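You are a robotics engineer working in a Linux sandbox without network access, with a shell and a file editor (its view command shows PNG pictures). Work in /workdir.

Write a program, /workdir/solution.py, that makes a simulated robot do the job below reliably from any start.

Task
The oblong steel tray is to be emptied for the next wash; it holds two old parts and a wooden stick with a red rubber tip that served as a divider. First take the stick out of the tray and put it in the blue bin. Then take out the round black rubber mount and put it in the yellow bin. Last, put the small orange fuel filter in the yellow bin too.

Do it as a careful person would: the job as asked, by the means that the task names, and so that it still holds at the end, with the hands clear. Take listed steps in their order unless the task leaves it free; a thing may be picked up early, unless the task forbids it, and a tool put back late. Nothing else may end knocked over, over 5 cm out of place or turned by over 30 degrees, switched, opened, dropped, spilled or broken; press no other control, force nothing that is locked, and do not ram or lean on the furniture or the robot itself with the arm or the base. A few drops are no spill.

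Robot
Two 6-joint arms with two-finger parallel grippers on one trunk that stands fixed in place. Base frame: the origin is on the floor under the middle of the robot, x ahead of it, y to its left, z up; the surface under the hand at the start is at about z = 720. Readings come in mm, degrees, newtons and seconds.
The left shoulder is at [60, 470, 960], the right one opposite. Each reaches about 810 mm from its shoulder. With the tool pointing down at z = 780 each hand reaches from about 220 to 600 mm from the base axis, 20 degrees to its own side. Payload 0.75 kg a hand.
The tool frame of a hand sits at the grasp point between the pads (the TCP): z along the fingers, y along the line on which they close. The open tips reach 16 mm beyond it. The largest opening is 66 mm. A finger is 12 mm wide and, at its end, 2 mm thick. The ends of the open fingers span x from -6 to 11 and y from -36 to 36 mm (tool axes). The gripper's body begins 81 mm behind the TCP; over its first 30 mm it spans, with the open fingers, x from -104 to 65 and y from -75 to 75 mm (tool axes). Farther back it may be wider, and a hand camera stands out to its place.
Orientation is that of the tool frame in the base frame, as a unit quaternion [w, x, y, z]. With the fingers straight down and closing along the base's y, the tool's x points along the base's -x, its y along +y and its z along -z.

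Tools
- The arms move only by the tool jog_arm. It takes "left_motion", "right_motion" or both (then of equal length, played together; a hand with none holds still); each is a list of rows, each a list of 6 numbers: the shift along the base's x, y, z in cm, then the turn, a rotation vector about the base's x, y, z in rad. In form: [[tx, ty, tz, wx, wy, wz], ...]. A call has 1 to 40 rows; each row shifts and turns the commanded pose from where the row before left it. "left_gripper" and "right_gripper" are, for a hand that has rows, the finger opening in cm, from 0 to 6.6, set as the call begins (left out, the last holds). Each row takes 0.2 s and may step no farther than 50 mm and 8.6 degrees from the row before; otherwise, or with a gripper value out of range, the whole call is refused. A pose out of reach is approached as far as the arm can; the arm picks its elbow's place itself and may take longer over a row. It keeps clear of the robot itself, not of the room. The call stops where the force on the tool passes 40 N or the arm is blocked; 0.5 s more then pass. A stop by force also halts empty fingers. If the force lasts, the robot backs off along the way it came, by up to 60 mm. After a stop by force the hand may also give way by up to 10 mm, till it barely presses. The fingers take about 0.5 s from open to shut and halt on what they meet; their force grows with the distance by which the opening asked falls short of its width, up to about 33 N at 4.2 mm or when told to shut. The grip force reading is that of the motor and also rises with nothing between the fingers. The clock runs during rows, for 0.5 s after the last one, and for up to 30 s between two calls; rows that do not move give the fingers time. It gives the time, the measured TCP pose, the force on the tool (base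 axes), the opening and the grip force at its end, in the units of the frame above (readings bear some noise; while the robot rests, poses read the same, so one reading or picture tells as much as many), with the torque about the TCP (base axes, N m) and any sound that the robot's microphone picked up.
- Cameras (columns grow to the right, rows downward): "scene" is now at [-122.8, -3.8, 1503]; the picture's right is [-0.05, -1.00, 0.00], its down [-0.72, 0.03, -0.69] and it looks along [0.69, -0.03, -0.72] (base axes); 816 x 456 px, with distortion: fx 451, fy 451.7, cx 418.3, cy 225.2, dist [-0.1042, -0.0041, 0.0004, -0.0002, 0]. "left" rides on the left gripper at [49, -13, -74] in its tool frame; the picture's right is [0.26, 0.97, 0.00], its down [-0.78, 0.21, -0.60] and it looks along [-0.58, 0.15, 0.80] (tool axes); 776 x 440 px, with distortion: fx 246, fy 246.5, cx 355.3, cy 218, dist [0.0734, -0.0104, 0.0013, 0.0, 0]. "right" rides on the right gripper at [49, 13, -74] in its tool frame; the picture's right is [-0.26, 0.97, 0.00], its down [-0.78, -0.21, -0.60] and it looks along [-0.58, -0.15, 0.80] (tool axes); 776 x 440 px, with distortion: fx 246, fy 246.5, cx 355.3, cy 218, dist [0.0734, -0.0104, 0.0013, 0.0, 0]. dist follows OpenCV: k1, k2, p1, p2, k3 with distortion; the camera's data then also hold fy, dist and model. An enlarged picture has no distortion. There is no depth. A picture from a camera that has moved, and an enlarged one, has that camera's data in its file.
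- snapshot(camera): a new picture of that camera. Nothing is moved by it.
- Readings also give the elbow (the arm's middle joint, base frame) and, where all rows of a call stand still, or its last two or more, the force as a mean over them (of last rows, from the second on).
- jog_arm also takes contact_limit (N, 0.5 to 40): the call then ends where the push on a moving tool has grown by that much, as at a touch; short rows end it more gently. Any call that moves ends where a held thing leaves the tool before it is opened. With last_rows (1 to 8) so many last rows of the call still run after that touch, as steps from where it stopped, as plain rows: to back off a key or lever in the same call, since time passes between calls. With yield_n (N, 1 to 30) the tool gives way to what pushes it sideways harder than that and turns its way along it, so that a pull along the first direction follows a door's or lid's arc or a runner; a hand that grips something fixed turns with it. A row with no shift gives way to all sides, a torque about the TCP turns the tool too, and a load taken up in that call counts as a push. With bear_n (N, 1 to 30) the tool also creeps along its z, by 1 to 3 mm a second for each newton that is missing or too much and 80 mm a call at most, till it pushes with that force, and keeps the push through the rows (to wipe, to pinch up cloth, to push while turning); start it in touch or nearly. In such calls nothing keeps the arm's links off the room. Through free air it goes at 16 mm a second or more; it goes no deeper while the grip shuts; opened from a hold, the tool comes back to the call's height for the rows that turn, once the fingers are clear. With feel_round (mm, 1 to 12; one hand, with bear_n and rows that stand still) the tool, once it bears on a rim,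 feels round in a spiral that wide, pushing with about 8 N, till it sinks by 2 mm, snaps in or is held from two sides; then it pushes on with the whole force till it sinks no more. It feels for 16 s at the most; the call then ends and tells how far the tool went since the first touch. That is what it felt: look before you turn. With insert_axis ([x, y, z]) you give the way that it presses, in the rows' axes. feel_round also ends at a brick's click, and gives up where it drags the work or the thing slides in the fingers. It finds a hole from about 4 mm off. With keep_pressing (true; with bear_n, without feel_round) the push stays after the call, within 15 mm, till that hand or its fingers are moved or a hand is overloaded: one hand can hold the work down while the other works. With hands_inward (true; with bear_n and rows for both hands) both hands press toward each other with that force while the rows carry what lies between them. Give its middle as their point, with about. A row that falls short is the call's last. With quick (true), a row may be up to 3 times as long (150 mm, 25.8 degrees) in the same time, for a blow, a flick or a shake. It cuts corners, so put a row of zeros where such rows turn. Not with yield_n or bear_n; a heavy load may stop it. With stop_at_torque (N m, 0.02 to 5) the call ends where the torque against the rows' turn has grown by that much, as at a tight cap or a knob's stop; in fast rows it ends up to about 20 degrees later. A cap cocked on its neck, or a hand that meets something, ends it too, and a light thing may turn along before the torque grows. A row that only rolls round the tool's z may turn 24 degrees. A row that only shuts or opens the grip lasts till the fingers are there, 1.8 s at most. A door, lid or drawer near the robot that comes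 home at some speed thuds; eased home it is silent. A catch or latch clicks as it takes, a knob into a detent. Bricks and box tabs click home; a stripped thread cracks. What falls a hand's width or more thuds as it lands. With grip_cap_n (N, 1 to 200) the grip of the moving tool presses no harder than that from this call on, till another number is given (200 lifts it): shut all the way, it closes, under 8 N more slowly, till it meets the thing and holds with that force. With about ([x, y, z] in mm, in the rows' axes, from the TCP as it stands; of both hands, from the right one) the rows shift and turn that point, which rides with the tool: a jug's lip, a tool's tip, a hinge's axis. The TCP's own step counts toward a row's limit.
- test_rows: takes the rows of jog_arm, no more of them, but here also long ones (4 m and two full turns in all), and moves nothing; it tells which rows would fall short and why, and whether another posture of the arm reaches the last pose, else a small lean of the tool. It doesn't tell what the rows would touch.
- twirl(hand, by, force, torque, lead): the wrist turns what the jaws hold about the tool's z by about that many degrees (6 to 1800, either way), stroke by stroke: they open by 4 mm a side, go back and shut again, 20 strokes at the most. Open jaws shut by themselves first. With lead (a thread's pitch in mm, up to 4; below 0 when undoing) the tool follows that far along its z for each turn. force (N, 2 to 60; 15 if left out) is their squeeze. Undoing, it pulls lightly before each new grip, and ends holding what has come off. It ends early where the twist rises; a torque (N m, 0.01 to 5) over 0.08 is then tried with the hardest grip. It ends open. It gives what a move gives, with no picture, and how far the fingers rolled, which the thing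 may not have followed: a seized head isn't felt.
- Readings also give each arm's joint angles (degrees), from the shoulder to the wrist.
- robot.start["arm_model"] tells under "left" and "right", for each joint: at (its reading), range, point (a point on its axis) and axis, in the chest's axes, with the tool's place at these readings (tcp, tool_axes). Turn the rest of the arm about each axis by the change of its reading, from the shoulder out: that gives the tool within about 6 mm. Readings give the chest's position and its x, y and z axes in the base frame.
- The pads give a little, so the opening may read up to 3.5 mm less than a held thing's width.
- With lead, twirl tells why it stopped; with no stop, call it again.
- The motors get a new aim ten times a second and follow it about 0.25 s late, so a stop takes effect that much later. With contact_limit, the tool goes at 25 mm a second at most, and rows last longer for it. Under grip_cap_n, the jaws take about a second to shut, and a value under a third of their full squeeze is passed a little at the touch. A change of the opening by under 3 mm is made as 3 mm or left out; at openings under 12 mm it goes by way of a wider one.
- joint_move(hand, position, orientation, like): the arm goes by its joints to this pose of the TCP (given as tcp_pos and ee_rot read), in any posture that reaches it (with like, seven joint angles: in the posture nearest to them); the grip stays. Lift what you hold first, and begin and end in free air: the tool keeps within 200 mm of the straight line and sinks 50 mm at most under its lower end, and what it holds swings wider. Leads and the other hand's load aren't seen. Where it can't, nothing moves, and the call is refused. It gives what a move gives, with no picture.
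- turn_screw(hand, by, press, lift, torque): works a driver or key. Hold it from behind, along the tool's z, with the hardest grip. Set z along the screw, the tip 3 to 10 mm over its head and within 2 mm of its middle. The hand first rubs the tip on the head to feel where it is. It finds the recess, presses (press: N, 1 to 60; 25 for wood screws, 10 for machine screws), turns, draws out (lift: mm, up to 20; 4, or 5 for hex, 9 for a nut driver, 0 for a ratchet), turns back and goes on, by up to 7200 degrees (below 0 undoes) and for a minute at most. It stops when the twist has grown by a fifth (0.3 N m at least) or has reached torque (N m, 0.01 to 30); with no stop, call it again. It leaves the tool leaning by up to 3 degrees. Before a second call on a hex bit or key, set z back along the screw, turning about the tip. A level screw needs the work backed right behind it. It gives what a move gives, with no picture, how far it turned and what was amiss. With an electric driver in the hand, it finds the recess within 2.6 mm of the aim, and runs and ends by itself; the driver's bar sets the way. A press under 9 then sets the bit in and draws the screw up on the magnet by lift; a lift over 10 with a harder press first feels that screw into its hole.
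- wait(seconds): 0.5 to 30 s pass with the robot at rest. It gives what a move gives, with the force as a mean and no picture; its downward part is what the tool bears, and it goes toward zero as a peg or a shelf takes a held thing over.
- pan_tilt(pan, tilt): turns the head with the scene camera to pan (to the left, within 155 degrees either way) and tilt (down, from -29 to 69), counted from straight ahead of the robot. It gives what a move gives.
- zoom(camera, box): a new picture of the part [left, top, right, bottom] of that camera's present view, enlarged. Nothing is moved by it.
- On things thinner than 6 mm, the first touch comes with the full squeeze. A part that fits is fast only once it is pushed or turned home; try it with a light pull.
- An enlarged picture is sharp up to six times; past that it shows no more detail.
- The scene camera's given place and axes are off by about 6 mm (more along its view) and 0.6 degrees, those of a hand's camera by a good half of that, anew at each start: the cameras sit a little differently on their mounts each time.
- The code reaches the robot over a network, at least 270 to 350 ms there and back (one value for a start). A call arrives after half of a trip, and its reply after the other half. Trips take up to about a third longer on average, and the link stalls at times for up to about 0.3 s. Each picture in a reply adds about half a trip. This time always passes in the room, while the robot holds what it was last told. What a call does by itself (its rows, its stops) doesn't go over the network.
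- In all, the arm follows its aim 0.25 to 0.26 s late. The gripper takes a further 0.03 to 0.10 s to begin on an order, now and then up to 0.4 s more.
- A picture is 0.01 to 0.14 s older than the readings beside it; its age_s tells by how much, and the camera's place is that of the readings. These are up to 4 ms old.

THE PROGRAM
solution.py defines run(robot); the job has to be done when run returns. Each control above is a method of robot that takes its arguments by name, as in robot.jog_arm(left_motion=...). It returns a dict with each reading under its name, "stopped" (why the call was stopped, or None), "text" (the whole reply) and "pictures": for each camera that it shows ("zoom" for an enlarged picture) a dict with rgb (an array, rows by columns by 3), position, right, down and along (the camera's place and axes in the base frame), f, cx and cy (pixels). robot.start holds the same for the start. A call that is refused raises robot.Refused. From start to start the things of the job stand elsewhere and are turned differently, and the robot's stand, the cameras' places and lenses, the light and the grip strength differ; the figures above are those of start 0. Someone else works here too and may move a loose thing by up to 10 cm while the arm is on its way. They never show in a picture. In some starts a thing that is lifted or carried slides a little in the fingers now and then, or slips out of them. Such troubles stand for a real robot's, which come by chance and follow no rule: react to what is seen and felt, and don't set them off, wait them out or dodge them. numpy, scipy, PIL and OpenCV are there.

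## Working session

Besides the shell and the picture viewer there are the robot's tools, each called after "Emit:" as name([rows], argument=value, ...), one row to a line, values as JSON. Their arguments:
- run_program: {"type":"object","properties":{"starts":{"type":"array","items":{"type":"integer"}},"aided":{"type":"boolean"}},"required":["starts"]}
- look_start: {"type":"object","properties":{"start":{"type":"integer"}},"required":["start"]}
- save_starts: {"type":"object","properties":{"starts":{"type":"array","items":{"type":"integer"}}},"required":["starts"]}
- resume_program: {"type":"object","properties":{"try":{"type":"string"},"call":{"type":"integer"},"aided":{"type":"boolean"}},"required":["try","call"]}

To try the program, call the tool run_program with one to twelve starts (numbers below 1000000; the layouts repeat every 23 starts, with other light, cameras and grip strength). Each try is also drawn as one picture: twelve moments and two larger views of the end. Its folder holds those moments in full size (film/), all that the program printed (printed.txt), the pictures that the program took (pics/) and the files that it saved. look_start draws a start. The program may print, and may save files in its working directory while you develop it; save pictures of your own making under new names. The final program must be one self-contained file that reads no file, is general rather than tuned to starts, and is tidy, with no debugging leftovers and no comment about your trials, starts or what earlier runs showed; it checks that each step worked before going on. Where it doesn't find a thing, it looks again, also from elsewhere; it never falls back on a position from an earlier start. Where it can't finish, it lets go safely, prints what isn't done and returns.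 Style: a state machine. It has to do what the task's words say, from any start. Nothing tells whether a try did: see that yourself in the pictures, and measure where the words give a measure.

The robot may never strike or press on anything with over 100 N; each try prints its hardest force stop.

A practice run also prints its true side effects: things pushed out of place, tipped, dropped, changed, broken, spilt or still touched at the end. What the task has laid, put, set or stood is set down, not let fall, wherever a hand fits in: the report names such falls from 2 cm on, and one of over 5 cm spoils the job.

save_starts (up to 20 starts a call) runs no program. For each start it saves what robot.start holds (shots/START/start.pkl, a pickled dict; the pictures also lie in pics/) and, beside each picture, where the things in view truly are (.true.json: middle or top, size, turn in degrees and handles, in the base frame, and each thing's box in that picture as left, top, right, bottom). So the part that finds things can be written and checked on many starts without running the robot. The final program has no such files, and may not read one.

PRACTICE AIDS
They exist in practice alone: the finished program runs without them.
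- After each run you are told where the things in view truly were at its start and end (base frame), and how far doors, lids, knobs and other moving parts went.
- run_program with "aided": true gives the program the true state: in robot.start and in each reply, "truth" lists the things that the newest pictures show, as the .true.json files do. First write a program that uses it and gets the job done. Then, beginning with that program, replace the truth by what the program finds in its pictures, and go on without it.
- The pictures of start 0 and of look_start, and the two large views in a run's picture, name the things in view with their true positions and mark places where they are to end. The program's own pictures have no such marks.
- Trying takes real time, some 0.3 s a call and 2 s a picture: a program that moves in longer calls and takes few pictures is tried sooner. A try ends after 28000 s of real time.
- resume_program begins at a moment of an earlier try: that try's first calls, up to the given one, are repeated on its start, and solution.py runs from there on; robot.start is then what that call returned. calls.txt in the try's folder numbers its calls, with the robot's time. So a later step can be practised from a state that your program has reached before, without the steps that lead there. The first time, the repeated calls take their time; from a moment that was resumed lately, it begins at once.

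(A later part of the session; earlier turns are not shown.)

```bash
cd /workdir && cat src/c_arm.py src/d_plan.py
```

```text
# ---------------------------------------------------------------- the arms

WIDEST = 66.0
TIP = 16.0                        # fingertips beyond the TCP
WRIST = 200.0                     # wrist behind the TCP
REACH = 580.0                     # shoulder to wrist, with the elbow still bent
TWIST = 165 * DEGREE              # of the hand against the arm
HOVER = TABLE + Bin.HEIGHT + 35   # what is above this clears everything that stands here

HAND_BODY = np.vstack([
    lattice(np.linspace(-25, 28, 5), np.linspace(-75, 75, 13), [-81]),       # rail
    lattice([-25, 28], [-75, 75], [-107]),
    lattice([42, 53, 65], np.linspace(-25, 25, 5), [-68]),                   # camera
    lattice(np.linspace(-108, -38, 7), [-25, -8, 8, 25], [-103]),            # motor
    lattice([-108, 65], [-25, 25], [-145]),
])
FINGER_PARTS = [                  # convex parts of the finger on the tool's +y side, shut
    np.array([[-3, 0, 16], [7, 0.5, 16], [15, 16, -22], [-25, 7, -48], [-33, 9, -72], [0, 16, -50]]),
    lattice(np.linspace(-30, 15, 10), np.linspace(14, 70, 15), np.linspace(-80, -26, 14)),
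]


def finger_points(opening):
    """Points around both fingers in tool axes, for one opening or a batch of them."""
    z, x, outer, side = lattice([16, 6, -6, -20, -36, -53], [-1, 1], [0, 1], [-1, 1]).T
    back = (TIP - z) / 69
    y = side * (np.asarray(opening)[..., None] / 2 + outer * (2 + 23 * back))
    return np.stack(np.broadcast_arrays(x * (6 + 19 * back), y, z), -1)


def finger_edges(opening, eye):
    """Points on the outline of the fingertips and the normals there, in tool axes."""
    points, normals = [], []
    for side in (1, -1):
        corners = np.array([[-19, 4.7, -30], [-3, 0, 16], [7, 0.5, 16], [12.4, 12, -10], [0, 4, -5]])
        corners = (corners + [0, opening / 2, 0]) * [1, side, 1]
        for a, b, count in zip(corners[:3], corners[1:4], (14, 6, 14)):
            line = np.linspace(a, b, count + 2)[1:-1]
            normal = unit(np.cross(b - a, line - eye))
            points.append(line)
            normals.append(normal * np.sign(dot(normal, line - corners[4]))[:, None])
    return np.vstack(points), np.vstack(normals)


def hand_axes(yaw, roll=0.0, pitch=0.0):
    """Tool axes with the fingers down and the camera looking toward `yaw`, rolled and pitched from there."""
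    ahead, across = np.eye(3)[:2]
    lean = turn(np.multiply.outer(roll, ahead)) @ turn(np.multiply.outer(pitch, across))
    return turn_z(yaw) @ lean @ np.diag([-1.0, 1.0, -1.0])


class Setback(Exception):
    """A step did not work out; the job backs off and takes stock."""


class Arm:
    """Moves in true poses: it makes up for the errors of its readings and the slack of its joints."""

    JOINTS = [0, 1, 3, 4, 5, 6]
    SLACK = np.array([0.17, 1.15, 0.35, 0.2, 0.28, 0.22]) * DEGREE
    LENS_SHIFTS = lattice(*[np.arange(-8, 8.1)] * 3)

    def __init__(self, robot, side):
        self.robot, self.side = robot, side
        model, chest = robot.start["arm_model"][side], np.array(robot.start["chest position"])
        self.home = np.array(model["at"])[self.JOINTS] * DEGREE
        self.pivots = np.array(model["point"])[self.JOINTS] + chest
        self.spindles = unit(np.array(model["axis"])[self.JOINTS])
        self.home_pose = np.array(model["tcp"]) + chest, turn(turn_vector(np.array(model["tool_axes"]).T))
        self.shoulder = self.pivots[1]
        self.cast = colour_cast(robot.start["pictures"][side]["rgb"])
        self.lead = np.zeros(6)                          # how far the motors' aims are into the slack
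        self.shift, self.skew = np.zeros(3), np.eye(3)   # from the read pose to the true one
        self.sighted_at = None
        self.lens_marks = -0.002 * (self.LENS_SHIFTS ** 2).sum(1)
        self.load = None                                 # (thing, centre, axis) in tool axes
        self.take(robot.start)

    def take(self, reply):
        w, x, y, z = reply[self.side + "_ee_rot"]
        self.read = np.array(reply[self.side + "_tcp_pos"], float), Rotation.from_quat([x, y, z, w]).as_matrix()
        self.opening = reply[self.side + "_opening"]
        self.joints = self.solve(*self.read, np.array(reply[self.side + "_joint angles"])[self.JOINTS] * DEGREE)

    @property
    def pose(self):
        return self.read[0] + self.shift, self.skew @ self.read[1]

    def forward(self, joints):
        """TCP, tool axes and Jacobian at these joint angles."""
        axes, origin, pivots, spindles = np.eye(3), np.zeros(3), [], []
        for pivot, spindle, angle in zip(self.pivots, self.spindles, joints - self.home):
            pivots.append(axes @ pivot + origin)
            spindles.append(axes @ spindle)
            axes = axes @ turn(spindle * angle)
            origin = pivots[-1] - axes @ pivot
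        tcp = axes @ self.home_pose[0] + origin
        return tcp, axes @ self.home_pose[1], np.hstack([np.cross(spindles, tcp - pivots), spindles]).T

    def bearing(self, tcp, axes):
        """For read poses: the distance and azimuth of the wrist from the shoulder, and the hand's twist."""
        arm = tcp - WRIST * axes[..., 2] - self.shoulder
        azimuth = np.arctan2(arm[..., 1], arm[..., 0])
        return np.linalg.norm(arm, axis=-1), azimuth, wrap(np.arctan2(-axes[..., 1, 0], -axes[..., 0, 0]) - azimuth)

    def solve(self, tcp, axes, joints=None):
        """Joint angles for a read pose, with the elbow up and the wrist unflipped."""
        if joints is None:
            (_, azimuth, twist), (_, azimuth0, twist0) = self.bearing(tcp, axes), self.bearing(*self.home_pose)
            joints = self.home.copy()
            joints[[0, 5]] += np.sign(self.spindles[[0, 5], 2]) * [azimuth - azimuth0, twist - twist0]
        for _ in range(40):
            here, here_axes, jacobian = self.forward(joints)
            error = np.r_[tcp - here, turn_vector(axes @ here_axes.T)]
            change = np.linalg.lstsq(jacobian, error, rcond=None)[0]
            joints = joints + change * min(1, 0.2 / (abs(change).max() + 1e-12))
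            if abs(change).max() < 1e-6:
                break
        return joints

    def strain(self, tcp, axes):
        """What a batch of true poses costs this arm in reach, twist and lean."""
        distance, _, twist = self.bearing(tcp - self.shift, self.skew.T @ axes)
        lean = np.arccos(np.clip(-axes[..., 2, 2], -1, 1)) / DEGREE
        return (0.002 * np.maximum(distance - 530, 0) ** 2 + 2 * np.maximum(distance - REACH + 6, 0)
                + np.maximum(250 - distance, 0) + 0.5 * abs(twist) + 200 * np.maximum(abs(twist) - TWIST + 0.15, 0)
                + 0.01 * lean ** 2)

    def jog(self, rows, **options):
        try:
            reply = self.robot.jog_arm(**{self.side + "_motion": np.array(rows).tolist()}, **options)
        except self.robot.Refused as refusal:
            raise Setback(f"a move was refused ({refusal})") from refusal
        self.take(reply)
        return reply

    def stroke(self, tcp, axes, speed):
        """One straight move toward a true pose, as far as the arm reaches; returns what is left of the way.

        The speed is in mm a row. The first row only takes up the slack of the joints that turn back.
        """
        tcp, axes = tcp - self.shift, self.skew.T @ axes
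        arm = tcp - WRIST * axes[:, 2] - self.shoulder
        tcp = tcp - unit(arm * [1, 1, 0]) * max(np.linalg.norm(arm) - REACH, 0)
        before = self.joints
        gap = self.solve(tcp, axes) - before
        lead = self.SLACK * np.clip(gap / (0.12 * DEGREE), -1, 1)
        start, end = self.forward(before + lead)[0], self.forward(before + lead + gap)[0]
        count = int(min(1.5 * max(np.linalg.norm(end - start) / speed, abs(gap).max() / 0.11) + 1, 39))
        path = [self.forward(before + self.lead)[:2]]
        for t in np.linspace(0, 1, count + 1):
            t = t * t * (3 - 2 * t) if count < 39 else t
            path.append((start + t * (end - start), self.forward(before + lead + t * gap)[1]))
        reply = self.jog([np.r_[(b[0] - a[0]) / 10, turn_vector(b[1] @ a[1].T)] for a, b in zip(path, path[1:])])
        moved = self.joints - before
        self.lead = np.where(abs(moved) > 0.3 * DEGREE, np.sign(moved) * self.SLACK,
                             np.clip(lead + gap - moved, -self.SLACK, self.SLACK))
        if reply["stopped"]:
            self.lead = np.zeros(6)
            # On a stretched arm the joints' friction alone can read as a hard push.
            friction = "force" in reply["stopped"] and self.bearing(*self.read)[0] > 550 and end[2] > start[2] - 5
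            if not friction:
                raise Setback(f"the {self.side} arm {reply['stopped']}")
        return tcp - self.read[0]

    def move(self, tcp, axes, speed=30, within=6.0):
        """Stroke toward a pose till the hand is that near to it across, and 10 mm in height."""
        for _ in range(4):
            left = self.stroke(tcp, axes, speed)
            if abs(left[2]) < 10:
                if np.linalg.norm(left[:2]) < within:
                    return
                tcp = np.r_[tcp[:2], self.pose[0][2]]
        if np.linalg.norm(left) > 30:
            raise Setback(f"the {self.side} arm does not get where it is sent")

    def touch_down(self, tcp, axes):
        """Sink toward a pose in short steps, till the hand is there or stays behind, and then ease off."""
        behind = 0.0
        for _ in range(20):
            height = self.pose[0][2]
            step = min(5.0, height - tcp[2])
            if step < 1.5 or behind > 6.5:
                break
            self.stroke(np.r_[tcp[:2], height - step], axes, 5)
            sunk = height - self.pose[0][2]
            behind = behind + step - sunk if sunk < 0.5 * step else 0.0
        if behind > 3:
            self.stroke(*self.pose, 5)

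    def set_fingers(self, opening):
        self.jog(np.zeros((4, 6)), **{self.side + "_gripper": opening / 10})

    def held(self):
        """Points all over the load, in tool axes."""
        return self.load[0].surface(*self.load[1:]) if self.load else np.zeros((0, 3))

    def raised(self, tcp, axes, level=HOVER):
        """The TCP straight above this one at which the fingers and the load are over a level."""
        lowest = carried(np.vstack([finger_points(self.opening), self.held()]), tcp, axes)[:, 2].min()
        return tcp + UP * max(level - lowest, 0)

    def rise(self):
        tcp, axes = self.pose
        if self.raised(tcp, axes)[2] > tcp[2] + 10:
            self.move(self.raised(tcp, axes), axes, speed=20, within=15)

    def park(self):
        """Stand aside, out of the scene camera's way and the other arm's."""
        spot = self.shoulder + [190, 0, 110]
        if np.linalg.norm(self.pose[0] - spot) > 60:
            self.rise()
            self.move(spot, hand_axes(0.0), speed=40, within=30)

    def look(self, vessels):
        """A picture from the hand, which also tells where the camera sits and where the hand truly is."""
        view = View(self.robot.snapshot(camera=self.side)["pictures"][self.side], self.cast)
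        tcp, axes = self.read
        if not self.load and self.opening > 25:
            points, normals = finger_edges(self.opening, (view.eye - tcp) @ axes)
            shifted = carried(points - self.LENS_SHIFTS[:, None], tcp, axes)
            self.lens_marks += seen_mean(view.contrast("dark", shifted, normals @ axes.T, [0.5, 0.9, 1.5], 0.8))
        weights = np.exp((self.lens_marks - self.lens_marks.max()) / 0.03)
        view.eye = view.eye + axes @ (weights @ self.LENS_SHIFTS) / weights.sum()
        for side in (1, -1):
            for part in FINGER_PARTS:
                view.hide(carried((part + [0, self.opening / 2, 0]) * [1, side, 1], tcp, axes), 4)
        view.move(self.read, self.pose)
        self.sight(view, vessels)
        return view

    def sight(self, view, vessels):
        """Correct the hand's pose, and the view with it, till the vessels' outlines fit the picture."""
        tcp, axes = before = self.pose
        if self.sighted_at is None:
            doubt = np.repeat([9.0, 3.5 * DEGREE], 3)
        else:
            travel = min(np.linalg.norm(tcp - self.sighted_at[0]) / 250
                         + np.linalg.norm(turn_vector(axes @ self.sighted_at[1].T)) / 2, 1)
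            doubt = np.repeat([2.5 + 5 * travel, (0.6 + 1.0 * travel) * DEGREE], 3)
        landmarks = []
        for vessel in vessels:
            points, normals = vessel.outline(vessel.frame(), view.eye)
            drawn = np.isfinite(points[:, 0])
            landmarks.append((vessel, points[drawn] - tcp, normals[drawn]))

        def score(errors):
            turns = turn(errors[:, 3:])
            marks = [vessel.match(view, (points - errors[:, None, :3]) @ turns + tcp, normals @ turns)
                     for vessel, points, normals in landmarks]
            return np.nansum(np.hstack(marks), 1) - 0.7 * ((errors / doubt) ** 2).sum(1)

        fits = [maximise(score, rng.normal(size=(2000, 6)) * doubt, doubt / 2, rounds=30)
                for _ in range(4 if self.sighted_at is None else 2)]
        error, self.mark = max(fits, key=lambda fit: fit[1])
        if self.mark > 15:
            self.shift, self.skew = self.shift + error[:3], turn(error[3:]) @ self.skew
            self.sighted_at = self.pose
            view.move(before, self.pose)


# ---------------------------------------------------------------- planning

class Relief:
    """Heights of the walls and things on the bench, each map widened by one of several margins."""

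    CELL, ORIGIN, SHAPE = 2.0, np.array([0.0, -850.0]), (475, 850)
    MARGINS, WEIGHTS = (2, 4, 8, 12, 18, 24), (60, 10, 6, 3, 1.5, 0.7)

    def __init__(self, vessels, things):
        cells = at_height(lattice(*map(np.arange, self.SHAPE)) * self.CELL + self.ORIGIN, 0)
        heights = np.max([vessel.walls(vessel.local(cells)) for vessel in vessels], 0)
        heights = heights.reshape(self.SHAPE).astype(np.float32)
        for thing in things:
            points = thing.surface(thing.centre, thing.axis)
            hull = cv2.convexHull(np.column_stack(self.cell(points)[::-1]).astype(np.int32))
            heights = np.maximum(heights, cv2.fillConvexPoly(np.zeros_like(heights), hull, float(points[:, 2].max())))
        discs = [cv2.getStructuringElement(cv2.MORPH_ELLIPSE, (2 * int(margin / self.CELL) + 1,) * 2)
                 for margin in self.MARGINS]
        self.maps = np.stack([cv2.dilate(heights, disc) for disc in discs], -1)

    def cell(self, points):
        index = np.rint((points[..., :2] - self.ORIGIN) / self.CELL).astype(int).clip(0, np.subtract(self.SHAPE, 1))
        return index[..., 0], index[..., 1]

    def cost(self, points):
        """What it costs to lower each of a batch of point sets into place from straight above."""
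        depth = (self.maps[self.cell(points)] - points[..., 2:].astype(np.float32)).max(-2)
        scraping = ramp(depth, -7, 7) ** 2 + 0.004 * np.maximum(depth, 0)
        return scraping @ self.WEIGHTS + 0.1 * np.maximum(points[..., 0].max(-1) - BENCH[1, 0] + 70, 0)


def cheapest(cost, low, high):
    """The settings between these bounds that cost least, and that cost."""
    low, high = np.array(low, float), np.array(high, float)
    best, mark = maximise(lambda x: -cost(x.clip(low, high)), rng.uniform(low, high, (5000, len(low))),
                          (high - low) / 5, rounds=24, size=500, keep=50)
    return best.clip(low, high), -mark


def hand_cost(arm, relief, tcp, axes, opening):
    fingers, body = carried(finger_points(opening), tcp, axes), carried(HAND_BODY, tcp, axes)
    return arm.strain(tcp, axes) + relief.cost(np.concatenate([fingers, body], -2))


class Pick:
    """A way to grip a thing. Settings: yaw, roll, pitch, station along its axis, spare opening."""

    def __init__(self, arm, thing, relief):
        self.arm, self.thing = arm, thing
        self.settings, self.cost = cheapest(
            lambda x: self.rate(arm, thing, relief, x, thing.centre, thing.axis), *self.bounds(thing))

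    @staticmethod
    def bounds(thing):
        return [-3.5, -0.25, -0.6, thing.grips[0], 10], [3.5, 0.25, 0.6, thing.grips[1], 26]

    @staticmethod
    def shape(thing, settings, centre, axis):
        """TCP, tool axes, opening, and how far the tips reach past the thing's middle."""
        yaw, roll, pitch, station, spare = settings.T
        if not thing.standing:
            heading = np.arctan2(axis[..., 1], axis[..., 0])
            yaw = heading + np.pi * np.rint((yaw - heading) / np.pi)
        axes = hand_axes(yaw, roll, pitch)
        opening = np.minimum(2 * thing.radius_at(station) + spare, WIDEST)
        corner = 6 * abs(axes[..., 2, 0]) + (opening / 2 + 2) * abs(axes[..., 2, 1])
        depth = np.minimum((centre[..., 2] - FLOOR - corner) / -axes[..., 2, 2], 11)
        return centre + station[..., None] * axis + (depth - TIP)[..., None] * axes[..., 2], axes, opening, depth

    @classmethod
    def rate(cls, arm, thing, relief, settings, centre, axis):
        tcp, axes, opening, depth = cls.shape(thing, settings, centre, axis)
        _, roll, _, station, spare = settings.T
        cost = hand_cost(arm, relief, tcp, axes, opening) + 0.15 * (26 - spare) + 3 * np.maximum(6.5 - depth, 0)
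        cost += (0.3 if thing.standing else 0.02) * (roll / DEGREE) ** 2
        if thing.tip:
            # The hand cannot follow a long thing into a bin: held off its middle, one end can dip to the floor.
            cost += 0.2 * abs(abs(station) - 45)
        return cost

    @property
    def grip(self):
        return self.shape(self.thing, self.settings, self.thing.centre, self.thing.axis)

    def holds_good(self, relief):
        return self.rate(self.arm, self.thing, relief, self.settings, self.thing.centre, self.thing.axis) < self.cost + 6


class Place:
    """A way to set the load down in a vessel, if need be where `taker` can pick it up.

    Settings: x and y of the load and yaw of the hand, all in the vessel's frame, roll, pitch.
    """

    def __init__(self, arm, vessel, relief, taker=None):
        self.arm, self.vessel, self.taker = arm, vessel, taker
        thing, centre, axis = arm.load
        self.opening = min(arm.opening + 16, WIDEST)
        room = vessel.HALF - 20
        low, high = [*-room, -3.5, -0.25, -0.6], [*room, 3.5, 0.25, 0.6]
        if taker:
            low, high = np.hstack([[low, high], Pick.bounds(thing)])

        def rate(settings):
            tcp, axes = self.shape(settings)
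            middle, direction = tcp + axes @ centre, axes @ axis
            heading = np.arctan2(direction[:, 1], direction[:, 0])
            rest = thing.resting(np.c_[middle[:, :2], heading], thing.standing)
            fall = np.maximum(middle[:, 2] - rest[0][:, 2], 0)
            cost = hand_cost(arm, relief, tcp, axes, self.opening) + relief.cost(carried(arm.held(), tcp, axes))
            cost += 0.3 * fall + np.maximum(fall - 15, 0) + 0.01 * np.linalg.norm(settings[:, :2], axis=1)
            cost += 0.6 * abs(arm.bearing(tcp, axes)[2] - arm.bearing(*arm.pose)[2])
            if thing.standing:
                cost += 0.03 * (np.arccos(abs(direction[:, 2]).clip(0, 1)) / DEGREE) ** 2
            return cost + (Pick.rate(taker, thing, relief, settings[:, 5:], *rest) if taker else 0)

        self.settings, self.cost = cheapest(rate, low, high)

    def shape(self, settings):
        """The pose at which the load or a fingertip just meets the floor."""
        origin, frame = self.vessel.frame()
        axes = frame @ hand_axes(*settings.T[2:5])
        points = np.vstack([self.arm.held(), finger_points(self.opening)])
        spot = origin + at_height(settings[..., :2], 0) @ frame.T - axes @ self.arm.load[1]
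        return at_height(spot[..., :2], FLOOR - (axes[..., 2, :] @ points.T).min(-1)), axes

    @property
    def pose(self):
        return self.shape(self.settings)
```

```bash
cd /workdir && cat src/e_job.py harness.py dev.py summ.py build.sh
```

```text
# ---------------------------------------------------------------- the job

HEAD_POSES = [(3, 55), (25, 50), (-20, 50), (3, 40), (3, 67)]
SETBACKS_ALLOWED = 10             # for each thing
HOPELESS = 70                     # cost of a plan that runs the hand into something


def around(point, distance):
    return point[:2] + np.array([[-distance], [distance]])


class Job:
    """A state machine: each state is a method that returns the next state, or None at the end.

    survey -> choose -> approach -> align -> grasp -> carry -> lower -> release -> verify -> survey
    A thing that is not where it should be leads to search and scout, a Setback to recover.
    """

    def __init__(self, robot):
        self.robot = robot
        self.arms = [Arm(robot, "left"), Arm(robot, "right")]
        self.tray, self.bins = Tray(), [Bin("blue"), Bin("yellow")]
        self.vessels = [self.tray, *self.bins]
        self.things = things_of_the_job(*self.bins)
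        self.to_do = list(self.things)
        self.cast = colour_cast(robot.start["pictures"]["scene"]["rgb"])
        self.taker = self.pick = self.place = None
        self.setbacks = 0

    def run(self):
        self.robot.pan_tilt(pan=HEAD_POSES[0][0], tilt=HEAD_POSES[0][1])
        state = self.survey
        while state:
            try:
                state = state()
            except Setback as setback:
                print(f"{state.__name__}: {setback}")
                self.setbacks += 1
                state = self.recover if self.setbacks <= SETBACKS_ALLOWED else self.give_up

    @property
    def thing(self):
        return self.to_do[0]

    def relief(self):
        return Relief(self.vessels, [t for t in self.things if t is not self.thing and t.centre is not None])

    def nearest_arms(self, point):
        return sorted(self.arms, key=lambda arm: np.linalg.norm(arm.shoulder[:2] - point[:2]))

    # ---- looking

    def scene(self):
        return View(self.robot.snapshot(camera="scene")["pictures"]["scene"], self.cast)

    def close_up(self, view, region):
        """An enlarged scene picture of a region of the bench; None if that is out of view."""
        pixels = np.nan_to_num(view.project(lattice(*region.T, [TABLE, TABLE + 60])))
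        size = view.rgb.shape[1::-1]
        low, high = pixels.min(0).clip(0, size), pixels.max(0).clip(0, size)
        if not (high - low > 40).all():
            return None
        return View(self.robot.zoom(camera="scene", box=[int(v) for v in (*low, *high)])["pictures"]["zoom"], self.cast)

    def watch(self, vessels):
        """Find these vessels with the scene camera, turning the head for those it does not show."""
        contents = [(t, t.target.frame()) for t in self.things if t not in self.to_do]
        for head in [None] + HEAD_POSES[1:] + HEAD_POSES[:1]:
            if head:
                self.robot.pan_tilt(pan=head[0], tilt=head[1])
            view = self.scene()
            vessels = [vessel for vessel in vessels if not vessel.find(view)]
            if not vessels:
                break
        else:
            raise Setback(f"the {vessels[0].name} is not to be seen")
        for thing, (origin, axes) in contents:
            thing.centre = carried((thing.centre - origin) @ axes, *thing.target.frame())[0]
        return view

    @staticmethod
    def spot(thing, view, region, margin=0.0):
        """Look for a thing in a region of a picture; keeps its place and tells whether it was found."""
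        mark, centre, axis = thing.find(view, region)
        if mark > thing.sure + margin:
            thing.centre, thing.axis = centre, axis
        return mark > thing.sure + margin

    def look_at_thing(self):
        if not self.spot(self.thing, self.arm.look(self.vessels), around(self.thing.centre, 110)):
            raise Setback(f"the hand does not see the {self.thing.name}")

    def check_load(self):
        if self.arm.opening < 4:
            raise Setback(f"the {self.thing.name} has slipped out")

    def stays_put(self, vessel):
        pose = vessel.pose
        self.watch([vessel])
        return not vessel.differs_from(pose)

    # ---- states

    def survey(self):
        """With the arms aside, find the vessels and what is still in the tray."""
        for arm in self.arms:
            arm.park()
        if not self.to_do:
            print("Done: the stick is in the blue bin, the mount and the filter are in the yellow bin.")
            return None
        close = self.close_up(self.watch(self.vessels), self.tray.region())
        for thing in self.to_do:
            if not (close and self.spot(thing, close, self.tray.region())):
                thing.centre = None
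        return self.search if self.thing.centre is None else self.choose

    def search(self):
        """Look over the whole bench from the head."""
        view, fits = self.scene(), []
        for middle in lattice(np.linspace(*BENCH[:, 0], 5)[1::2], np.linspace(*BENCH[:, 1], 7)[1::2]):
            region = middle + np.outer([-1, 1], np.ptp(BENCH, axis=0) / [4, 6])
            close = self.close_up(view, region + [[-60], [60]])
            if close:
                fits.append(self.thing.find(close, region))
        mark, centre, axis = max(fits, key=lambda fit: fit[0], default=(0, None, None))
        if mark < self.thing.sure + 0.1:
            return self.scout
        self.thing.centre, self.thing.axis = centre, axis
        return self.choose

    def scout(self):
        """Look into and behind the vessels from the hands."""
        for vessel in (self.thing.target, self.tray):
            middle = at_height(vessel.pose[:2], TABLE + 220)
            for step in ([0, 0, 0], [140, 0, 0], [60, 130, 0], [60, -130, 0], [-120, 0, 0]):
                self.arm, other = self.nearest_arms(middle + step)
                other.park()
                outward = unit((middle + step - self.arm.shoulder) * [1, 1, 0])
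                self.arm.move(middle + step - 20 * outward, hand_axes(np.arctan2(*outward[1::-1])), within=20)
                if self.spot(self.thing, self.arm.look(self.vessels), around(middle + step, 160), 0.05):
                    return self.choose
        raise Setback(f"the {self.thing.name} is nowhere to be seen")

    def choose(self):
        """Use the arm on the bin's side; where it cannot get at the thing, the other one brings it nearer."""
        if self.thing.target.holds(self.thing.centre):
            print(f"The {self.thing.name} is in the {self.thing.target.name}.")
            self.to_do.pop(0)
            self.setbacks = 0
            return self.survey
        near, far = self.nearest_arms(self.thing.target.pose)
        relief = self.relief()
        direct, other = Pick(near, self.thing, relief), Pick(far, self.thing, relief)
        self.pick, self.taker = (direct, None) if direct.cost < other.cost + 14 else (other, near)
        if self.pick.cost > HOPELESS:
            raise Setback(f"no hand gets at the {self.thing.name}")
        self.arm = self.pick.arm
        (far if self.arm is near else near).park()
        return self.approach

    def approach(self):
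        """Hover over the thing till a look from the hand bears out the planned grip."""
        arm = self.arm
        for _ in range(4):
            tcp, axes, opening, _ = self.pick.grip
            arm.move(arm.raised(tcp + 25 * axes[:, 0] - 130 * axes[:, 2], axes), axes, speed=40, within=15)
            if abs(arm.opening - opening) > 3:
                arm.set_fingers(opening)
            self.look_at_thing()
            relief = self.relief()
            if not self.pick.holds_good(relief):
                self.pick = Pick(arm, self.thing, relief)
            elif np.linalg.norm(self.pick.grip[0] - tcp) < 25 and self.pick.cost < HOPELESS:
                return self.align
        raise Setback(f"no grip on the {self.thing.name} holds good")

    def align(self):
        """Come down to just over the thing, correcting by the hand camera."""
        arm = self.arm
        top = self.thing.surface(self.thing.centre, self.thing.axis)[:, 2].max()
        for gap in (55, 16, 16, 16, 16):
            tcp, axes, _, _ = self.pick.grip
            arm.move(arm.raised(tcp, axes, top + gap), axes, speed=15, within=3 if gap < 20 else 8)
            self.look_at_thing()
            if np.linalg.norm(self.pick.grip[0] - tcp) > 15 or not self.pick.holds_good(self.relief()):
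                raise Setback(f"the {self.thing.name} is no longer where it was")
            tcp, axes, _, _ = self.pick.grip
            miss = (tcp - arm.pose[0]) * [1, 1, 0]
            if gap < 20 and abs(miss @ axes[:, 1]) < 2.5 and np.linalg.norm(miss) < 7:
                break
        return self.grasp

    def grasp(self):
        arm, thing = self.arm, self.thing
        tcp, axes, _, depth = self.pick.grip
        arm.stroke(tcp + UP * 8, axes, 8)
        arm.touch_down(tcp - UP * (5 if depth < 11 else 0), axes)
        if arm.pose[0][2] > tcp[2] + 10:
            raise Setback(f"the fingers do not get down around the {thing.name}")
        arm.set_fingers(0)
        if abs(arm.opening + 2 - 2 * thing.radius_at(self.pick.settings[3])) > 5:
            raise Setback(f"the fingers have shut to {arm.opening:.0f} mm, not on the {thing.name}")
        tcp, axes = arm.pose
        arm.load = thing, (thing.centre - tcp) @ axes * [1, 0, 1], unit(thing.axis @ axes * [1, 0, 1])
        return self.carry

    def carry(self):
        """Lift the load and bring it over its place."""
        arm = self.arm
        arm.rise()
        self.check_load()
        self.place = Place(arm, self.tray if self.taker else self.thing.target, self.relief(), self.taker)
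        if self.place.cost > HOPELESS * (2 if self.taker else 1):
            self.watch([self.place.vessel])
            raise Setback(f"there is no way into the {self.place.vessel.name}")
        tcp, axes = self.place.pose
        arm.move(arm.raised(tcp, axes), axes, speed=25, within=10)
        return self.lower

    def lower(self):
        """Go down in stages, making sure before each that the load is held and the vessel has not been moved."""
        arm, vessel = self.arm, self.place.vessel
        for level in (TABLE + vessel.HEIGHT + 12, FLOOR + 60, FLOOR + 14):
            tcp, axes = self.place.pose
            if arm.raised(tcp, axes, level)[2] > arm.pose[0][2] - 8:
                continue
            self.check_load()
            if not self.stays_put(vessel):
                raise Setback(f"the {vessel.name} has been moved")
            arm.look(self.vessels)
            tcp, axes = self.place.pose
            if np.linalg.norm((tcp - arm.pose[0])[:2]) > 10:
                arm.move(np.r_[tcp[:2], arm.pose[0][2]], axes, speed=15, within=8)
            arm.move(arm.raised(tcp, axes, level), axes, speed=12, within=8)
        arm.touch_down(tcp - UP * 10, axes)
        self.check_load()
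        if arm.pose[0][2] > tcp[2] + 15:
            raise Setback(f"the {self.thing.name} does not get down into the {vessel.name}")
        return self.release

    def release(self):
        arm, thing = self.arm, self.thing
        tcp, axes = arm.pose
        thing.centre, arm.load = tcp + axes @ arm.load[1], None
        arm.set_fingers(self.place.opening)
        arm.stroke(tcp + UP * 45, axes, 10)
        arm.rise()
        return self.survey if self.taker else self.verify

    def verify(self):
        """See from the hand where the thing has come to lie."""
        arm, thing = self.arm, self.thing
        arm.set_fingers(WIDEST)
        tcp, axes = arm.pose
        heading = np.arctan2(-axes[1, 0], -axes[0, 0])
        arm.move(at_height(thing.centre[:2], HOVER + 40) + 20 * hand_axes(heading)[:, 0], hand_axes(heading), within=20)
        return self.choose if self.spot(thing, arm.look(self.vessels), thing.target.region()) else self.scout

    def recover(self):
        """Back off upward; carry on with a load that is still held, or else start over."""
        arm = self.arm
        if arm.load and arm.opening >= 4:
            return self.carry
        arm.load = None
        if self.pick and arm.opening < self.pick.grip[2] - 3:
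            arm.set_fingers(self.pick.grip[2])
        arm.rise()
        return self.survey

    def give_up(self):
        """Set down in the tray whatever is held, clear the hands and tell what is left."""
        arm = self.arm
        try:
            if arm.load and arm.opening >= 4:
                arm.rise()
                tcp, axes = Place(arm, self.tray, self.relief()).pose
                arm.move(arm.raised(tcp, axes), axes)
                arm.move(tcp + UP * 20, axes, speed=12)
                arm.touch_down(tcp - UP * 10, axes)
            arm.load = None
            arm.set_fingers(min(arm.opening + 16, WIDEST))
            arm.park()
        except Setback as setback:
            print(f"give_up: {setback}")
        for thing in self.to_do:
            print(f"Not done: the {thing.name} is not in the {thing.target.name}.")


def run(robot):
    Job(robot).run()
import sys, os, time, pickle, traceback
sys.path.insert(0, '/workdir')
import numpy as np, cv2
import main as M
np.set_printoptions(precision=1, suppress=True, linewidth=200)
class Rec:
    def __init__(s, robot): s.__dict__.update(robot=robot, start=robot.start, Refused=robot.Refused, t=0., truth={}, n=0, calls=[])
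    def __getattr__(s, name):
        f = getattr(s.robot, name)
        def g(**k):
            r = f(**k); s.n += 1; s.t = r.get('time_s', s.t)
            s.calls.append((name, k, {a: b for a, b in r.items() if a != 'pictures'}))
            if r.get('stopped') or 'short by' in r['text'] or 'sound' in r['text'].lower(): say('   !!', name, r.get('stopped'), [l for l in r['text'].split('\n') if 'short' in l or 'sound' in l.lower() or 'heard' in l])
            for t in r.get('truth') or []:
                n = t['name'].split()[-1]
                if n == 'bin': n = 'yellow' if t['centre'][1] > 100 else 'blue'
                if n in ('stick', 'mount', 'filter', 'tray', 'yellow', 'blue'):
                    o = s.truth.get(n)
                    if o and np.linalg.norm(np.subtract(o['centre'], t['centre'])) > 2.5: say('     truth', n, t['centre'], 'yaw', t['yaw'], 'tilt', t['tilt'])
                    if not o or np.linalg.norm(np.subtract(o['centre'], t['centre'])) > 2.5: s.truth[n] = t
            return r
        return g
def say(*a): print(f'{R.t:6.1f} #{R.n}', *a, file=LOG, flush=True)
def dots(im, v, P, col):
    for u in v.project(P.reshape(-1, 3)):
        if np.isfinite(u[0]) and abs(u).max() < 3000: cv2.circle(im, tuple(np.round(u).astype(int)), 1, col, -1)
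def ang(Rm):
    return f"yaw {np.degrees(np.arctan2(-Rm[1,0],-Rm[0,0])):.0f} lean {np.degrees(np.arccos(min(1,-Rm[2,2]))):.0f}"
def after(cls, name, fn):
    old = getattr(cls, name)
    def new(self, *a, **k):
        r = old(self, *a, **k); fn(self, r, *a, **k); return r
    new.__name__ = name; setattr(cls, name, new)
def run(robot, tweak=None):
    global R, LOG
    R = Rec(robot); LOG = open('log.txt', 'w'); os.makedirs('ov', exist_ok=True); cur = {'state': '', 'views': [], 'seq': []}
    def canvas(v, tag=''):
        if not hasattr(v, 'im'):
            v.im = v.rgb[..., ::-1].copy(); v.tag = f"{R.n:03d}_{cur['state']}_{tag}"; cur['views'].append(v)
            m = np.isnan(v.layers['light']).astype(np.uint8); cv2.drawContours(v.im, cv2.findContours(m, cv2.RETR_LIST, cv2.CHAIN_APPROX_NONE)[0], -1, (255, 128, 0), 1)
        return v.im
    def flush():
        for v in cur['views']: cv2.imwrite(f'ov/{v.tag}.jpg', v.im)
        cur['views'].clear()
    def vfind(b, ok, v):
        im = canvas(v, 'scene')
        if ok: dots(im, v, b.outline(b.frame(), v.eye)[0], (0, 0, 255))
        say('   find', b.name, ok, '%.2f' % b.mark, None if b.pose is None else np.r_[b.pose[:2], np.degrees(M.wrap(b.pose[2]))])
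    def tfind(t, r, v, *a, **k):
        dots(canvas(v, 'zoom'), v, t.outline(r[1][None], r[2][None], v.eye)[0], (0, 255, 0)); say('   spot', t.name, '%.2f' % r[0], r[1], r[2])
    def look(a, v, V):
        im = canvas(v, a.side)
        for b in V: dots(im, v, b.outline(b.frame(), v.eye)[0], (0, 0, 255))
        if a.load: dots(im, v, M.carried(a.held(), *a.pose), (255, 0, 255))
        say('   look', a.side, 'mark %.0f' % a.mark, 'shift', a.shift, 'skew', np.degrees(M.turn_vector(a.skew)), 'lens', a.LENS_SHIFTS[a.lens_marks.argmax()])
    def stroke(a, e, p, Rm, *x): say('    >', a.side[0], p.round().astype(int), 'err', a.pose[0] - p, 'rot %.1f' % np.degrees(np.linalg.norm(M.turn_vector(a.pose[1] @ Rm.T))), ang(Rm), 'w %.1f' % a.opening)
    after(M.Vessel, 'find', vfind); after(M.Thing, 'find', tfind); after(M.Arm, 'look', look); after(M.Arm, 'stroke', stroke)
    after(M.Arm, 'set_fingers', lambda a, r, w: say('    fingers', a.side[0], '%.0f -> %.1f' % (w, a.opening), a.pose[0]))
    after(M.Pick, '__init__', lambda p, r, *a: say('   pick', p.arm.side, p.thing.name, 'cost %.1f' % p.cost, p.grip[0], np.degrees(p.settings[:3]), p.settings[3:], 'depth %.1f' % p.grip[3]))
    after(M.Place, '__init__', lambda p, r, *a: say('   place', p.arm.side, p.vessel.name, 'cost %.1f' % p.cost, p.pose[0], p.settings[:2], np.degrees(p.settings[2:5])))
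    for name, f in list(vars(M.Job).items()):
        if callable(f) and name in ('survey', 'search', 'choose', 'approach', 'align', 'grasp', 'lift', 'carry', 'lower', 'release', 'verify', 'recover', 'finish', 'give_up', 'scout'):
            def mk(f, name):
                def g(self):
                    cur['state'] = name; say(name.upper(), self.to_do[0].name if self.to_do else ''); cur['seq'].append(name)
                    try: return f(self)
                    except M.Setback as e: say('   SETBACK', e); raise
                    finally: flush()
                g.__name__ = name; return g
            setattr(M.Job, name, mk(f, name))
    if tweak: tweak(M, R, say)
    try: M.run(R)
    except Exception: say(traceback.format_exc()); print(traceback.format_exc()[-500:])
    print('t=%.0f calls=%d picks=%d' % (R.t, R.n, cur['seq'].count('grasp')))
    pickle.dump(R.calls, open('calls.pkl', 'wb'))
import sys
sys.path.insert(0, '/workdir')
for m in ('main', 'harness'): sys.modules.pop(m, None)
from harness import run
import sys,re,glob
for d in sorted(glob.glob(f'runs/{sys.argv[1]}_start*'),key=lambda d:int(d.split('start')[1])):
    L=open(d+'/log.txt').read().split('\n'); print(d)
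    for l in L:
        if re.search(sys.argv[2] if len(sys.argv)>2 else 'SETBACK|!!|Error|SEARCH|SCOUT',l): print('  ',l[:190])
#!/bin/sh
cd /workdir && cat src/*.py > main.py
```

```bash
cd /workdir && ls runs | tail -15; grep -v "    > " runs/008_start3/log.txt | cut -c1-170 | head -150
```

```text
006_start1
007_start1
007_start8
008_start0
008_start1
008_start10
008_start11
008_start2
008_start3
008_start4
008_start5
008_start6
008_start7
008_start8
008_start9
   1.4 #1 SURVEY stick
   9.0 #4    find tray True 0.86 [413.6  62.5  89.7]
   9.0 #4    find blue bin True 1.19 [ 391.1 -192.2 -117.4]
   9.0 #4    find yellow bin True 1.10 [449.  412.9 121.2]
   9.0 #5    spot stick 1.12 [458.9  84.8 733.5] [ 1. -0.  0.]
   9.0 #5    spot rubber mount 0.98 [461.   21.9 744. ] [0. 0. 1.]
   9.0 #5    spot fuel filter 0.98 [378.1  30.4 732.5] [1. 0. 0.]
   9.0 #5 CHOOSE stick
   9.0 #5    pick right stick cost 25.5 [404.5  82.3 743.9] [-44.4  14.3 -22.8] [-49.9  10. ] depth 4.4
   9.0 #5    pick left stick cost 1.1 [413.4  85.3 741.3] [68.1 -2.7 -3.4] [-45.   25.1] depth 8.2
   9.0 #5 APPROACH stick
  20.3 #8     fingers l 39 -> 39.0 [378.8  91.5 903.5]
  20.3 #9    look left mark 73 shift [-11.7  -1.6   4.5] skew [-2.1  1.6  5.8] lens [ 1.  1. -1.]
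  20.3 #9    spot stick 0.94 [460.5  85.6 733.5] [ 1. -0.  0.]
  20.3 #9 ALIGN stick
  25.6 #11    look left mark 48 shift [-11.3  -0.6   2.8] skew [-2.3  1.5  6.6] lens [ 2.  0. -4.]
  25.6 #11    spot stick 1.07 [459.3  86.2 733.5] [1. 0. 0.]
  28.6 #13    look left mark 40 shift [-12.9  -0.6   2.7] skew [-2.3  1.2  6.4] lens [ 2.  0. -4.]
  28.6 #13    spot stick 1.11 [457.4  86.3 733.5] [ 1. -0.  0.]
  28.6 #13 GRASP stick
  39.6 #19      truth mount [472.0, 18.0, 744.0] yaw -90.0 tilt 0
  39.6 #19      truth tray [421.0, 56.0, 741.0] yaw -90.0 tilt 0
  39.6 #19     fingers l 0 -> 12.9 [414.8  86.2 743.4]
  39.6 #19 CARRY stick
  43.0 #20      truth stick [466.0, 82.0, 878.0] yaw -91.0 tilt 92
  44.3 #21      truth stick [465.0, 82.0, 891.0] yaw -92.0 tilt 92
  44.3 #21    place left tray cost 9.9 [347.1  82.1 745.9] [30.4 26.2] [-74.3  -1.1  -0.6]
  47.4 #22      truth stick [399.0, 90.0, 892.0] yaw -74.0 tilt 93
  47.4 #22 LOWER stick
  47.4 #23    find tray True 0.86 [413.6  62.5  89.7]
  47.4 #24    look left mark 55 shift [-14.9   3.8   2. ] skew [-2.6  0.9  5.8] lens [ 2.  0. -4.]
  53.6 #25      truth stick [397.0, 88.0, 785.0] yaw -72.0 tilt 95
  53.6 #26    find tray True 0.86 [413.6  62.5  89.7]
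  53.6 #27    look left mark 26 shift [-13.3   3.5   1.3] skew [-2.5  0.9  6.3] lens [ 2.  0. -4.]
  58.0 #28      truth stick [395.0, 87.0, 748.0] yaw -73.0 tilt 95
  59.4 #29      truth stick [396.0, 86.0, 743.0] yaw -72.0 tilt 94
  60.9 #30      truth stick [397.0, 87.0, 737.0] yaw -73.0 tilt 94
  62.3 #31      truth stick [398.0, 87.0, 734.0] yaw -74.0 tilt 92
  66.4 #34 RELEASE stick
  68.2 #35     fingers l 29 -> 29.0 [348.1  80.4 741. ]
  73.7 #37 SURVEY stick
  78.1 #39    find tray True 0.89 [415.2  58.2  89.9]
  78.1 #39    find blue bin True 1.19 [ 391.1 -192.2 -117.4]
  78.1 #39    find yellow bin True 1.10 [448.6 412.5 121.4]
  78.1 #40    spot stick 1.12 [390.1  86.  733.5] [1.  0.3 0. ]
  78.1 #40    spot rubber mount 0.95 [462.6  17.7 744. ] [0. 0. 1.]
  78.1 #40    spot fuel filter 0.97 [379.7  28.3 732.5] [1.  0.1 0. ]
  78.1 #40 CHOOSE stick
  78.1 #40    pick right stick cost 7.0 [342.7  71.9 742.6] [ 10.5   4.4 -15.3] [-46.9  25.7] depth 6.5
  78.1 #40    pick left stick cost 1.7 [346.7  73.9 740.3] [27.4 -0.6 -0.4] [-45.   23.9] depth 9.2
  78.1 #40 APPROACH stick
  90.2 #43     fingers r 39 -> 39.0 [288.7  49.1 899.8]
  90.2 #44    look right mark 110 shift [-10.7   1.4   3.6] skew [ 4.6  6.3 -5.1] lens [1. 5. 3.]
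  90.2 #44    spot stick 0.99 [393.3  86.6 733.5] [1.  0.3 0. ]
  90.2 #44 ALIGN stick
  95.4 #46    look right mark 64 shift [-13.8  -0.4   0.5] skew [ 5.2  5.6 -5.3] lens [2. 5. 1.]
  95.4 #46    spot stick 1.09 [389.4  86.9 733.5] [1.  0.3 0. ]
  95.4 #46    SETBACK the stick is no longer where it was
  95.4 #46 RECOVER stick
  99.2 #47 SURVEY stick
 106.1 #50    find tray True 0.89 [415.2  58.3  89.9]
 106.1 #50    find blue bin True 1.19 [ 391.1 -192.2 -117.4]
 106.1 #50    find yellow bin True 1.10 [448.6 412.5 121.4]
 106.1 #51    spot stick 1.12 [390.1  85.9 733.5] [1.  0.3 0. ]
 106.1 #51    spot rubber mount 0.96 [463.4  17.8 744. ] [0. 0. 1.]
 106.1 #51    spot fuel filter 0.97 [380.1  28.4 732.5] [1. 0. 0.]
 106.1 #51 CHOOSE stick
 106.1 #51    pick right stick cost 8.9 [340.7  71.4 742.5] [ 42.6   4.  -18.1] [-48.5  24.7] depth 6.5
 106.1 #51    pick left stick cost 1.9 [346.   73.6 740.3] [76.6 -0.5 -1.1] [-45.7  23.5] depth 9.2
 106.1 #51 APPROACH stick
 115.0 #52      truth blue [351.0, -246.0, 783.0] yaw -119.0 tilt 0
 115.0 #53    look right mark 102 shift [-11.9  -1.4  -0.8] skew [ 4.8  6.4 -4.7] lens [0. 4. 5.]
 115.0 #53    spot stick 1.01 [393.4  87.2 733.5] [1.  0.3 0. ]
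 115.0 #53 ALIGN stick
 119.4 #55    look right mark 56 shift [-13.6  -0.6   1. ] skew [ 5.1  5.8 -5. ] lens [1. 4. 4.]
 119.4 #55    spot stick 1.11 [389.5  86.7 733.5] [1.  0.3 0. ]
 123.8 #58    look right mark 41 shift [-12.2  -0.6   1.3] skew [ 4.9  5.8 -5.5] lens [1. 4. 4.]
 123.8 #58    spot stick 1.11 [391.8  87.2 733.5] [1.  0.3 0. ]
 123.8 #58 GRASP stick
 131.6 #62      truth stick [399.0, 85.0, 732.0] yaw -74.0 tilt 91
 134.7 #64     fingers r 0 -> 12.9 [341.8  72.7 744.1]
 134.7 #64 CARRY stick
 138.1 #65      truth stick [396.0, 89.0, 876.0] yaw -72.0 tilt 91
 139.3 #66      truth stick [398.0, 87.0, 890.0] yaw -72.0 tilt 91
 139.3 #66    place right blue bin cost 7.6 [ 349.6 -169.1  772.3] [-13.8  -1.3] [105.1  -0.   -4.1]
 143.9 #67      truth stick [402.0, -176.0, 920.0] yaw -99.0 tilt 102
 145.2 #68      truth stick [399.0, -178.0, 904.0] yaw -99.0 tilt 103
 145.2 #68 LOWER stick
 145.2 #69    find blue bin True 1.00 [ 344.8 -244.9 -119.5]
 145.2 #69    SETBACK the blue bin has been moved
 145.2 #69 RECOVER stick
 145.2 #69 CARRY stick
 145.2 #69    place right blue bin cost 7.6 [ 305.1 -221.5  772.2] [-13.8  -0. ] [105.9  -0.4  -4.1]
 148.8 #70      truth stick [354.0, -229.0, 910.0] yaw -100.0 tilt 103
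 148.8 #70 LOWER stick
 148.8 #71    find blue bin True 1.00 [ 344.8 -244.9 -119.5]
 148.8 #72    look right mark 33 shift [-12.3   0.    4.3] skew [ 7.5  4.4 -6.6] lens [1. 4. 4.]
 152.7 #73      truth stick [352.0, -233.0, 876.0] yaw -99.0 tilt 104
 152.7 #74    find blue bin True 1.00 [ 344.8 -244.9 -119.5]
 152.7 #75    look right mark 28 shift [-11.5  -0.4   2.6] skew [ 7.4  4.2 -6.7] lens [1. 4. 4.]
 157.8 #76      truth stick [351.0, -235.0, 806.0] yaw -101.0 tilt 103
 157.8 #77    find blue bin True 1.00 [ 344.8 -244.9 -119.5]
 157.8 #78    look right mark 6 shift [-11.5  -0.4   2.6] skew [ 7.4  4.2 -6.7] lens [1. 4. 4.]
 162.2 #79      truth stick [355.0, -236.0, 762.0] yaw -101.0 tilt 103
 163.6 #80      truth stick [355.0, -235.0, 758.0] yaw -101.0 tilt 103
 165.1 #81      truth stick [356.0, -234.0, 755.0] yaw -102.0 tilt 103
 166.5 #82      truth stick [358.0, -232.0, 755.0] yaw -101.0 tilt 102
 169.2 #84 RELEASE stick
 171.0 #85      truth stick [355.0, -232.0, 733.0] yaw -106.0 tilt 91
 171.0 #85     fingers r 29 -> 28.8 [ 306.7 -218.2  779.8]
 175.8 #87 VERIFY stick
 177.7 #88     fingers r 66 -> 65.8 [ 305.6 -222.9  897.1]
 179.3 #90    look right mark 34 shift [-13.1   2.6   2.8] skew [ 7.4  4.1 -7. ] lens [1. 5. 3.]
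 179.3 #90    spot stick 1.01 [ 341.2 -227.3  733.5] [ 1.  -0.3  0. ]
 179.3 #90 CHOOSE stick
 179.3 #90 SURVEY rubber mount
 184.4 #92    find tray True 0.89 [415.3  58.3  89.9]
 184.4 #92    find blue bin True 1.12 [ 344.8 -244.8 -118.4]
 184.4 #92    find yellow bin True 1.10 [448.6 412.5 121.4]
 184.4 #93    spot rubber mount 0.98 [462.8  17.6 744. ] [0. 0. 1.]
 184.4 #93    spot fuel filter 0.97 [380.2  28.5 732.5] [1. 0. 0.]
 184.4 #93 CHOOSE rubber mount
 184.4 #93    pick left rubber mount cost 6.8 [462.3  19.1 748.7] [-69.9   0.4 -18.5] [ 0. 26.] depth 11.0
 184.4 #93    pick right rubber mount cost 11.8 [462.2  15.7 748.6] [ 74.2  -0.9 -24.4] [ 0. 26.] depth 11.0
 184.4 #93 APPROACH rubber mount
 195.8 #96     fingers l 66 -> 65.9 [440.5  79.7 898. ]
 195.8 #97    look left mark 66 shift [-11.8   3.    1.5] skew [-2.6  1.1  6.3] lens [ 2.  0. -4.]
 195.8 #97    spot rubber mount 0.98 [463.   20.7 744. ] [0. 0. 1.]
 195.8 #97 ALIGN rubber mount
 200.2 #99    look left mark 52 shift [-10.3   2.    0.9] skew [-2.5  1.2  6.3] lens [ 3.  0. -6.]
 200.2 #99    spot rubber mount 0.94 [463.   20.6 744. ] [0. 0. 1.]
 203.4 #101    look left mark 47 shift [-9.9  1.3  0.6] skew [-2.5  1.2  6.4] lens [ 3.  0. -6.]
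 203.4 #101    spot rubber mount 0.95 [461.9  21.4 744. ] [0. 0. 1.]
 203.4 #101 GRASP rubber mount
 212.1 #105     fingers l 0 -> 50.7 [462.   24.3 748.3]
 212.1 #105 CARRY rubber mount
 215.5 #106      truth mount [474.0, 16.0, 892.0] yaw -91.0 tilt 1
 215.5 #106    place left yellow bin cost 8.1 [448.4 387.5 751.3] [-23.3  13.1] [182.1  -0.6 -11.3]
 221.3 #107      truth mount [464.0, 379.0, 920.0] yaw -77.0 tilt 5
 222.8 #108      truth mount [458.0, 383.0, 899.0] yaw -76.0 tilt 7
 222.8 #108 LOWER rubber mount
 222.8 #109    find yellow bin True 1.10 [448.6 412.5 121.4]
 222.8 #110    look left mark 27 shift [-6.1  2.7  0.6] skew [-2.3  0.6  6.1] lens [ 3.  0. -6.]
 226.6 #111      truth mount [458.0, 381.0, 881.0] yaw -76.0 tilt 7
 226.6 #112    find yellow bin True 1.10 [448.6 412.5 121.4]
 226.6 #113    look left mark 24 shift [-6.8  3.8  0.5] skew [-2.4  0.7  6.1] lens [ 3.  0. -6.]
 231.8 #114      truth mount [458.0, 381.0, 804.0] yaw -76.0 tilt 7
 231.8 #115    find yellow bin True 1.10 [448.6 412.5 121.4]
 231.8 #116    look left mark 17 shift [-8.5  4.5 -0.9] skew [-1.2  1.4  5.1] lens [ 3.  0. -6.]
 236.2 #117      truth mount [459.0, 384.0, 759.0] yaw -74.0 tilt 6
```

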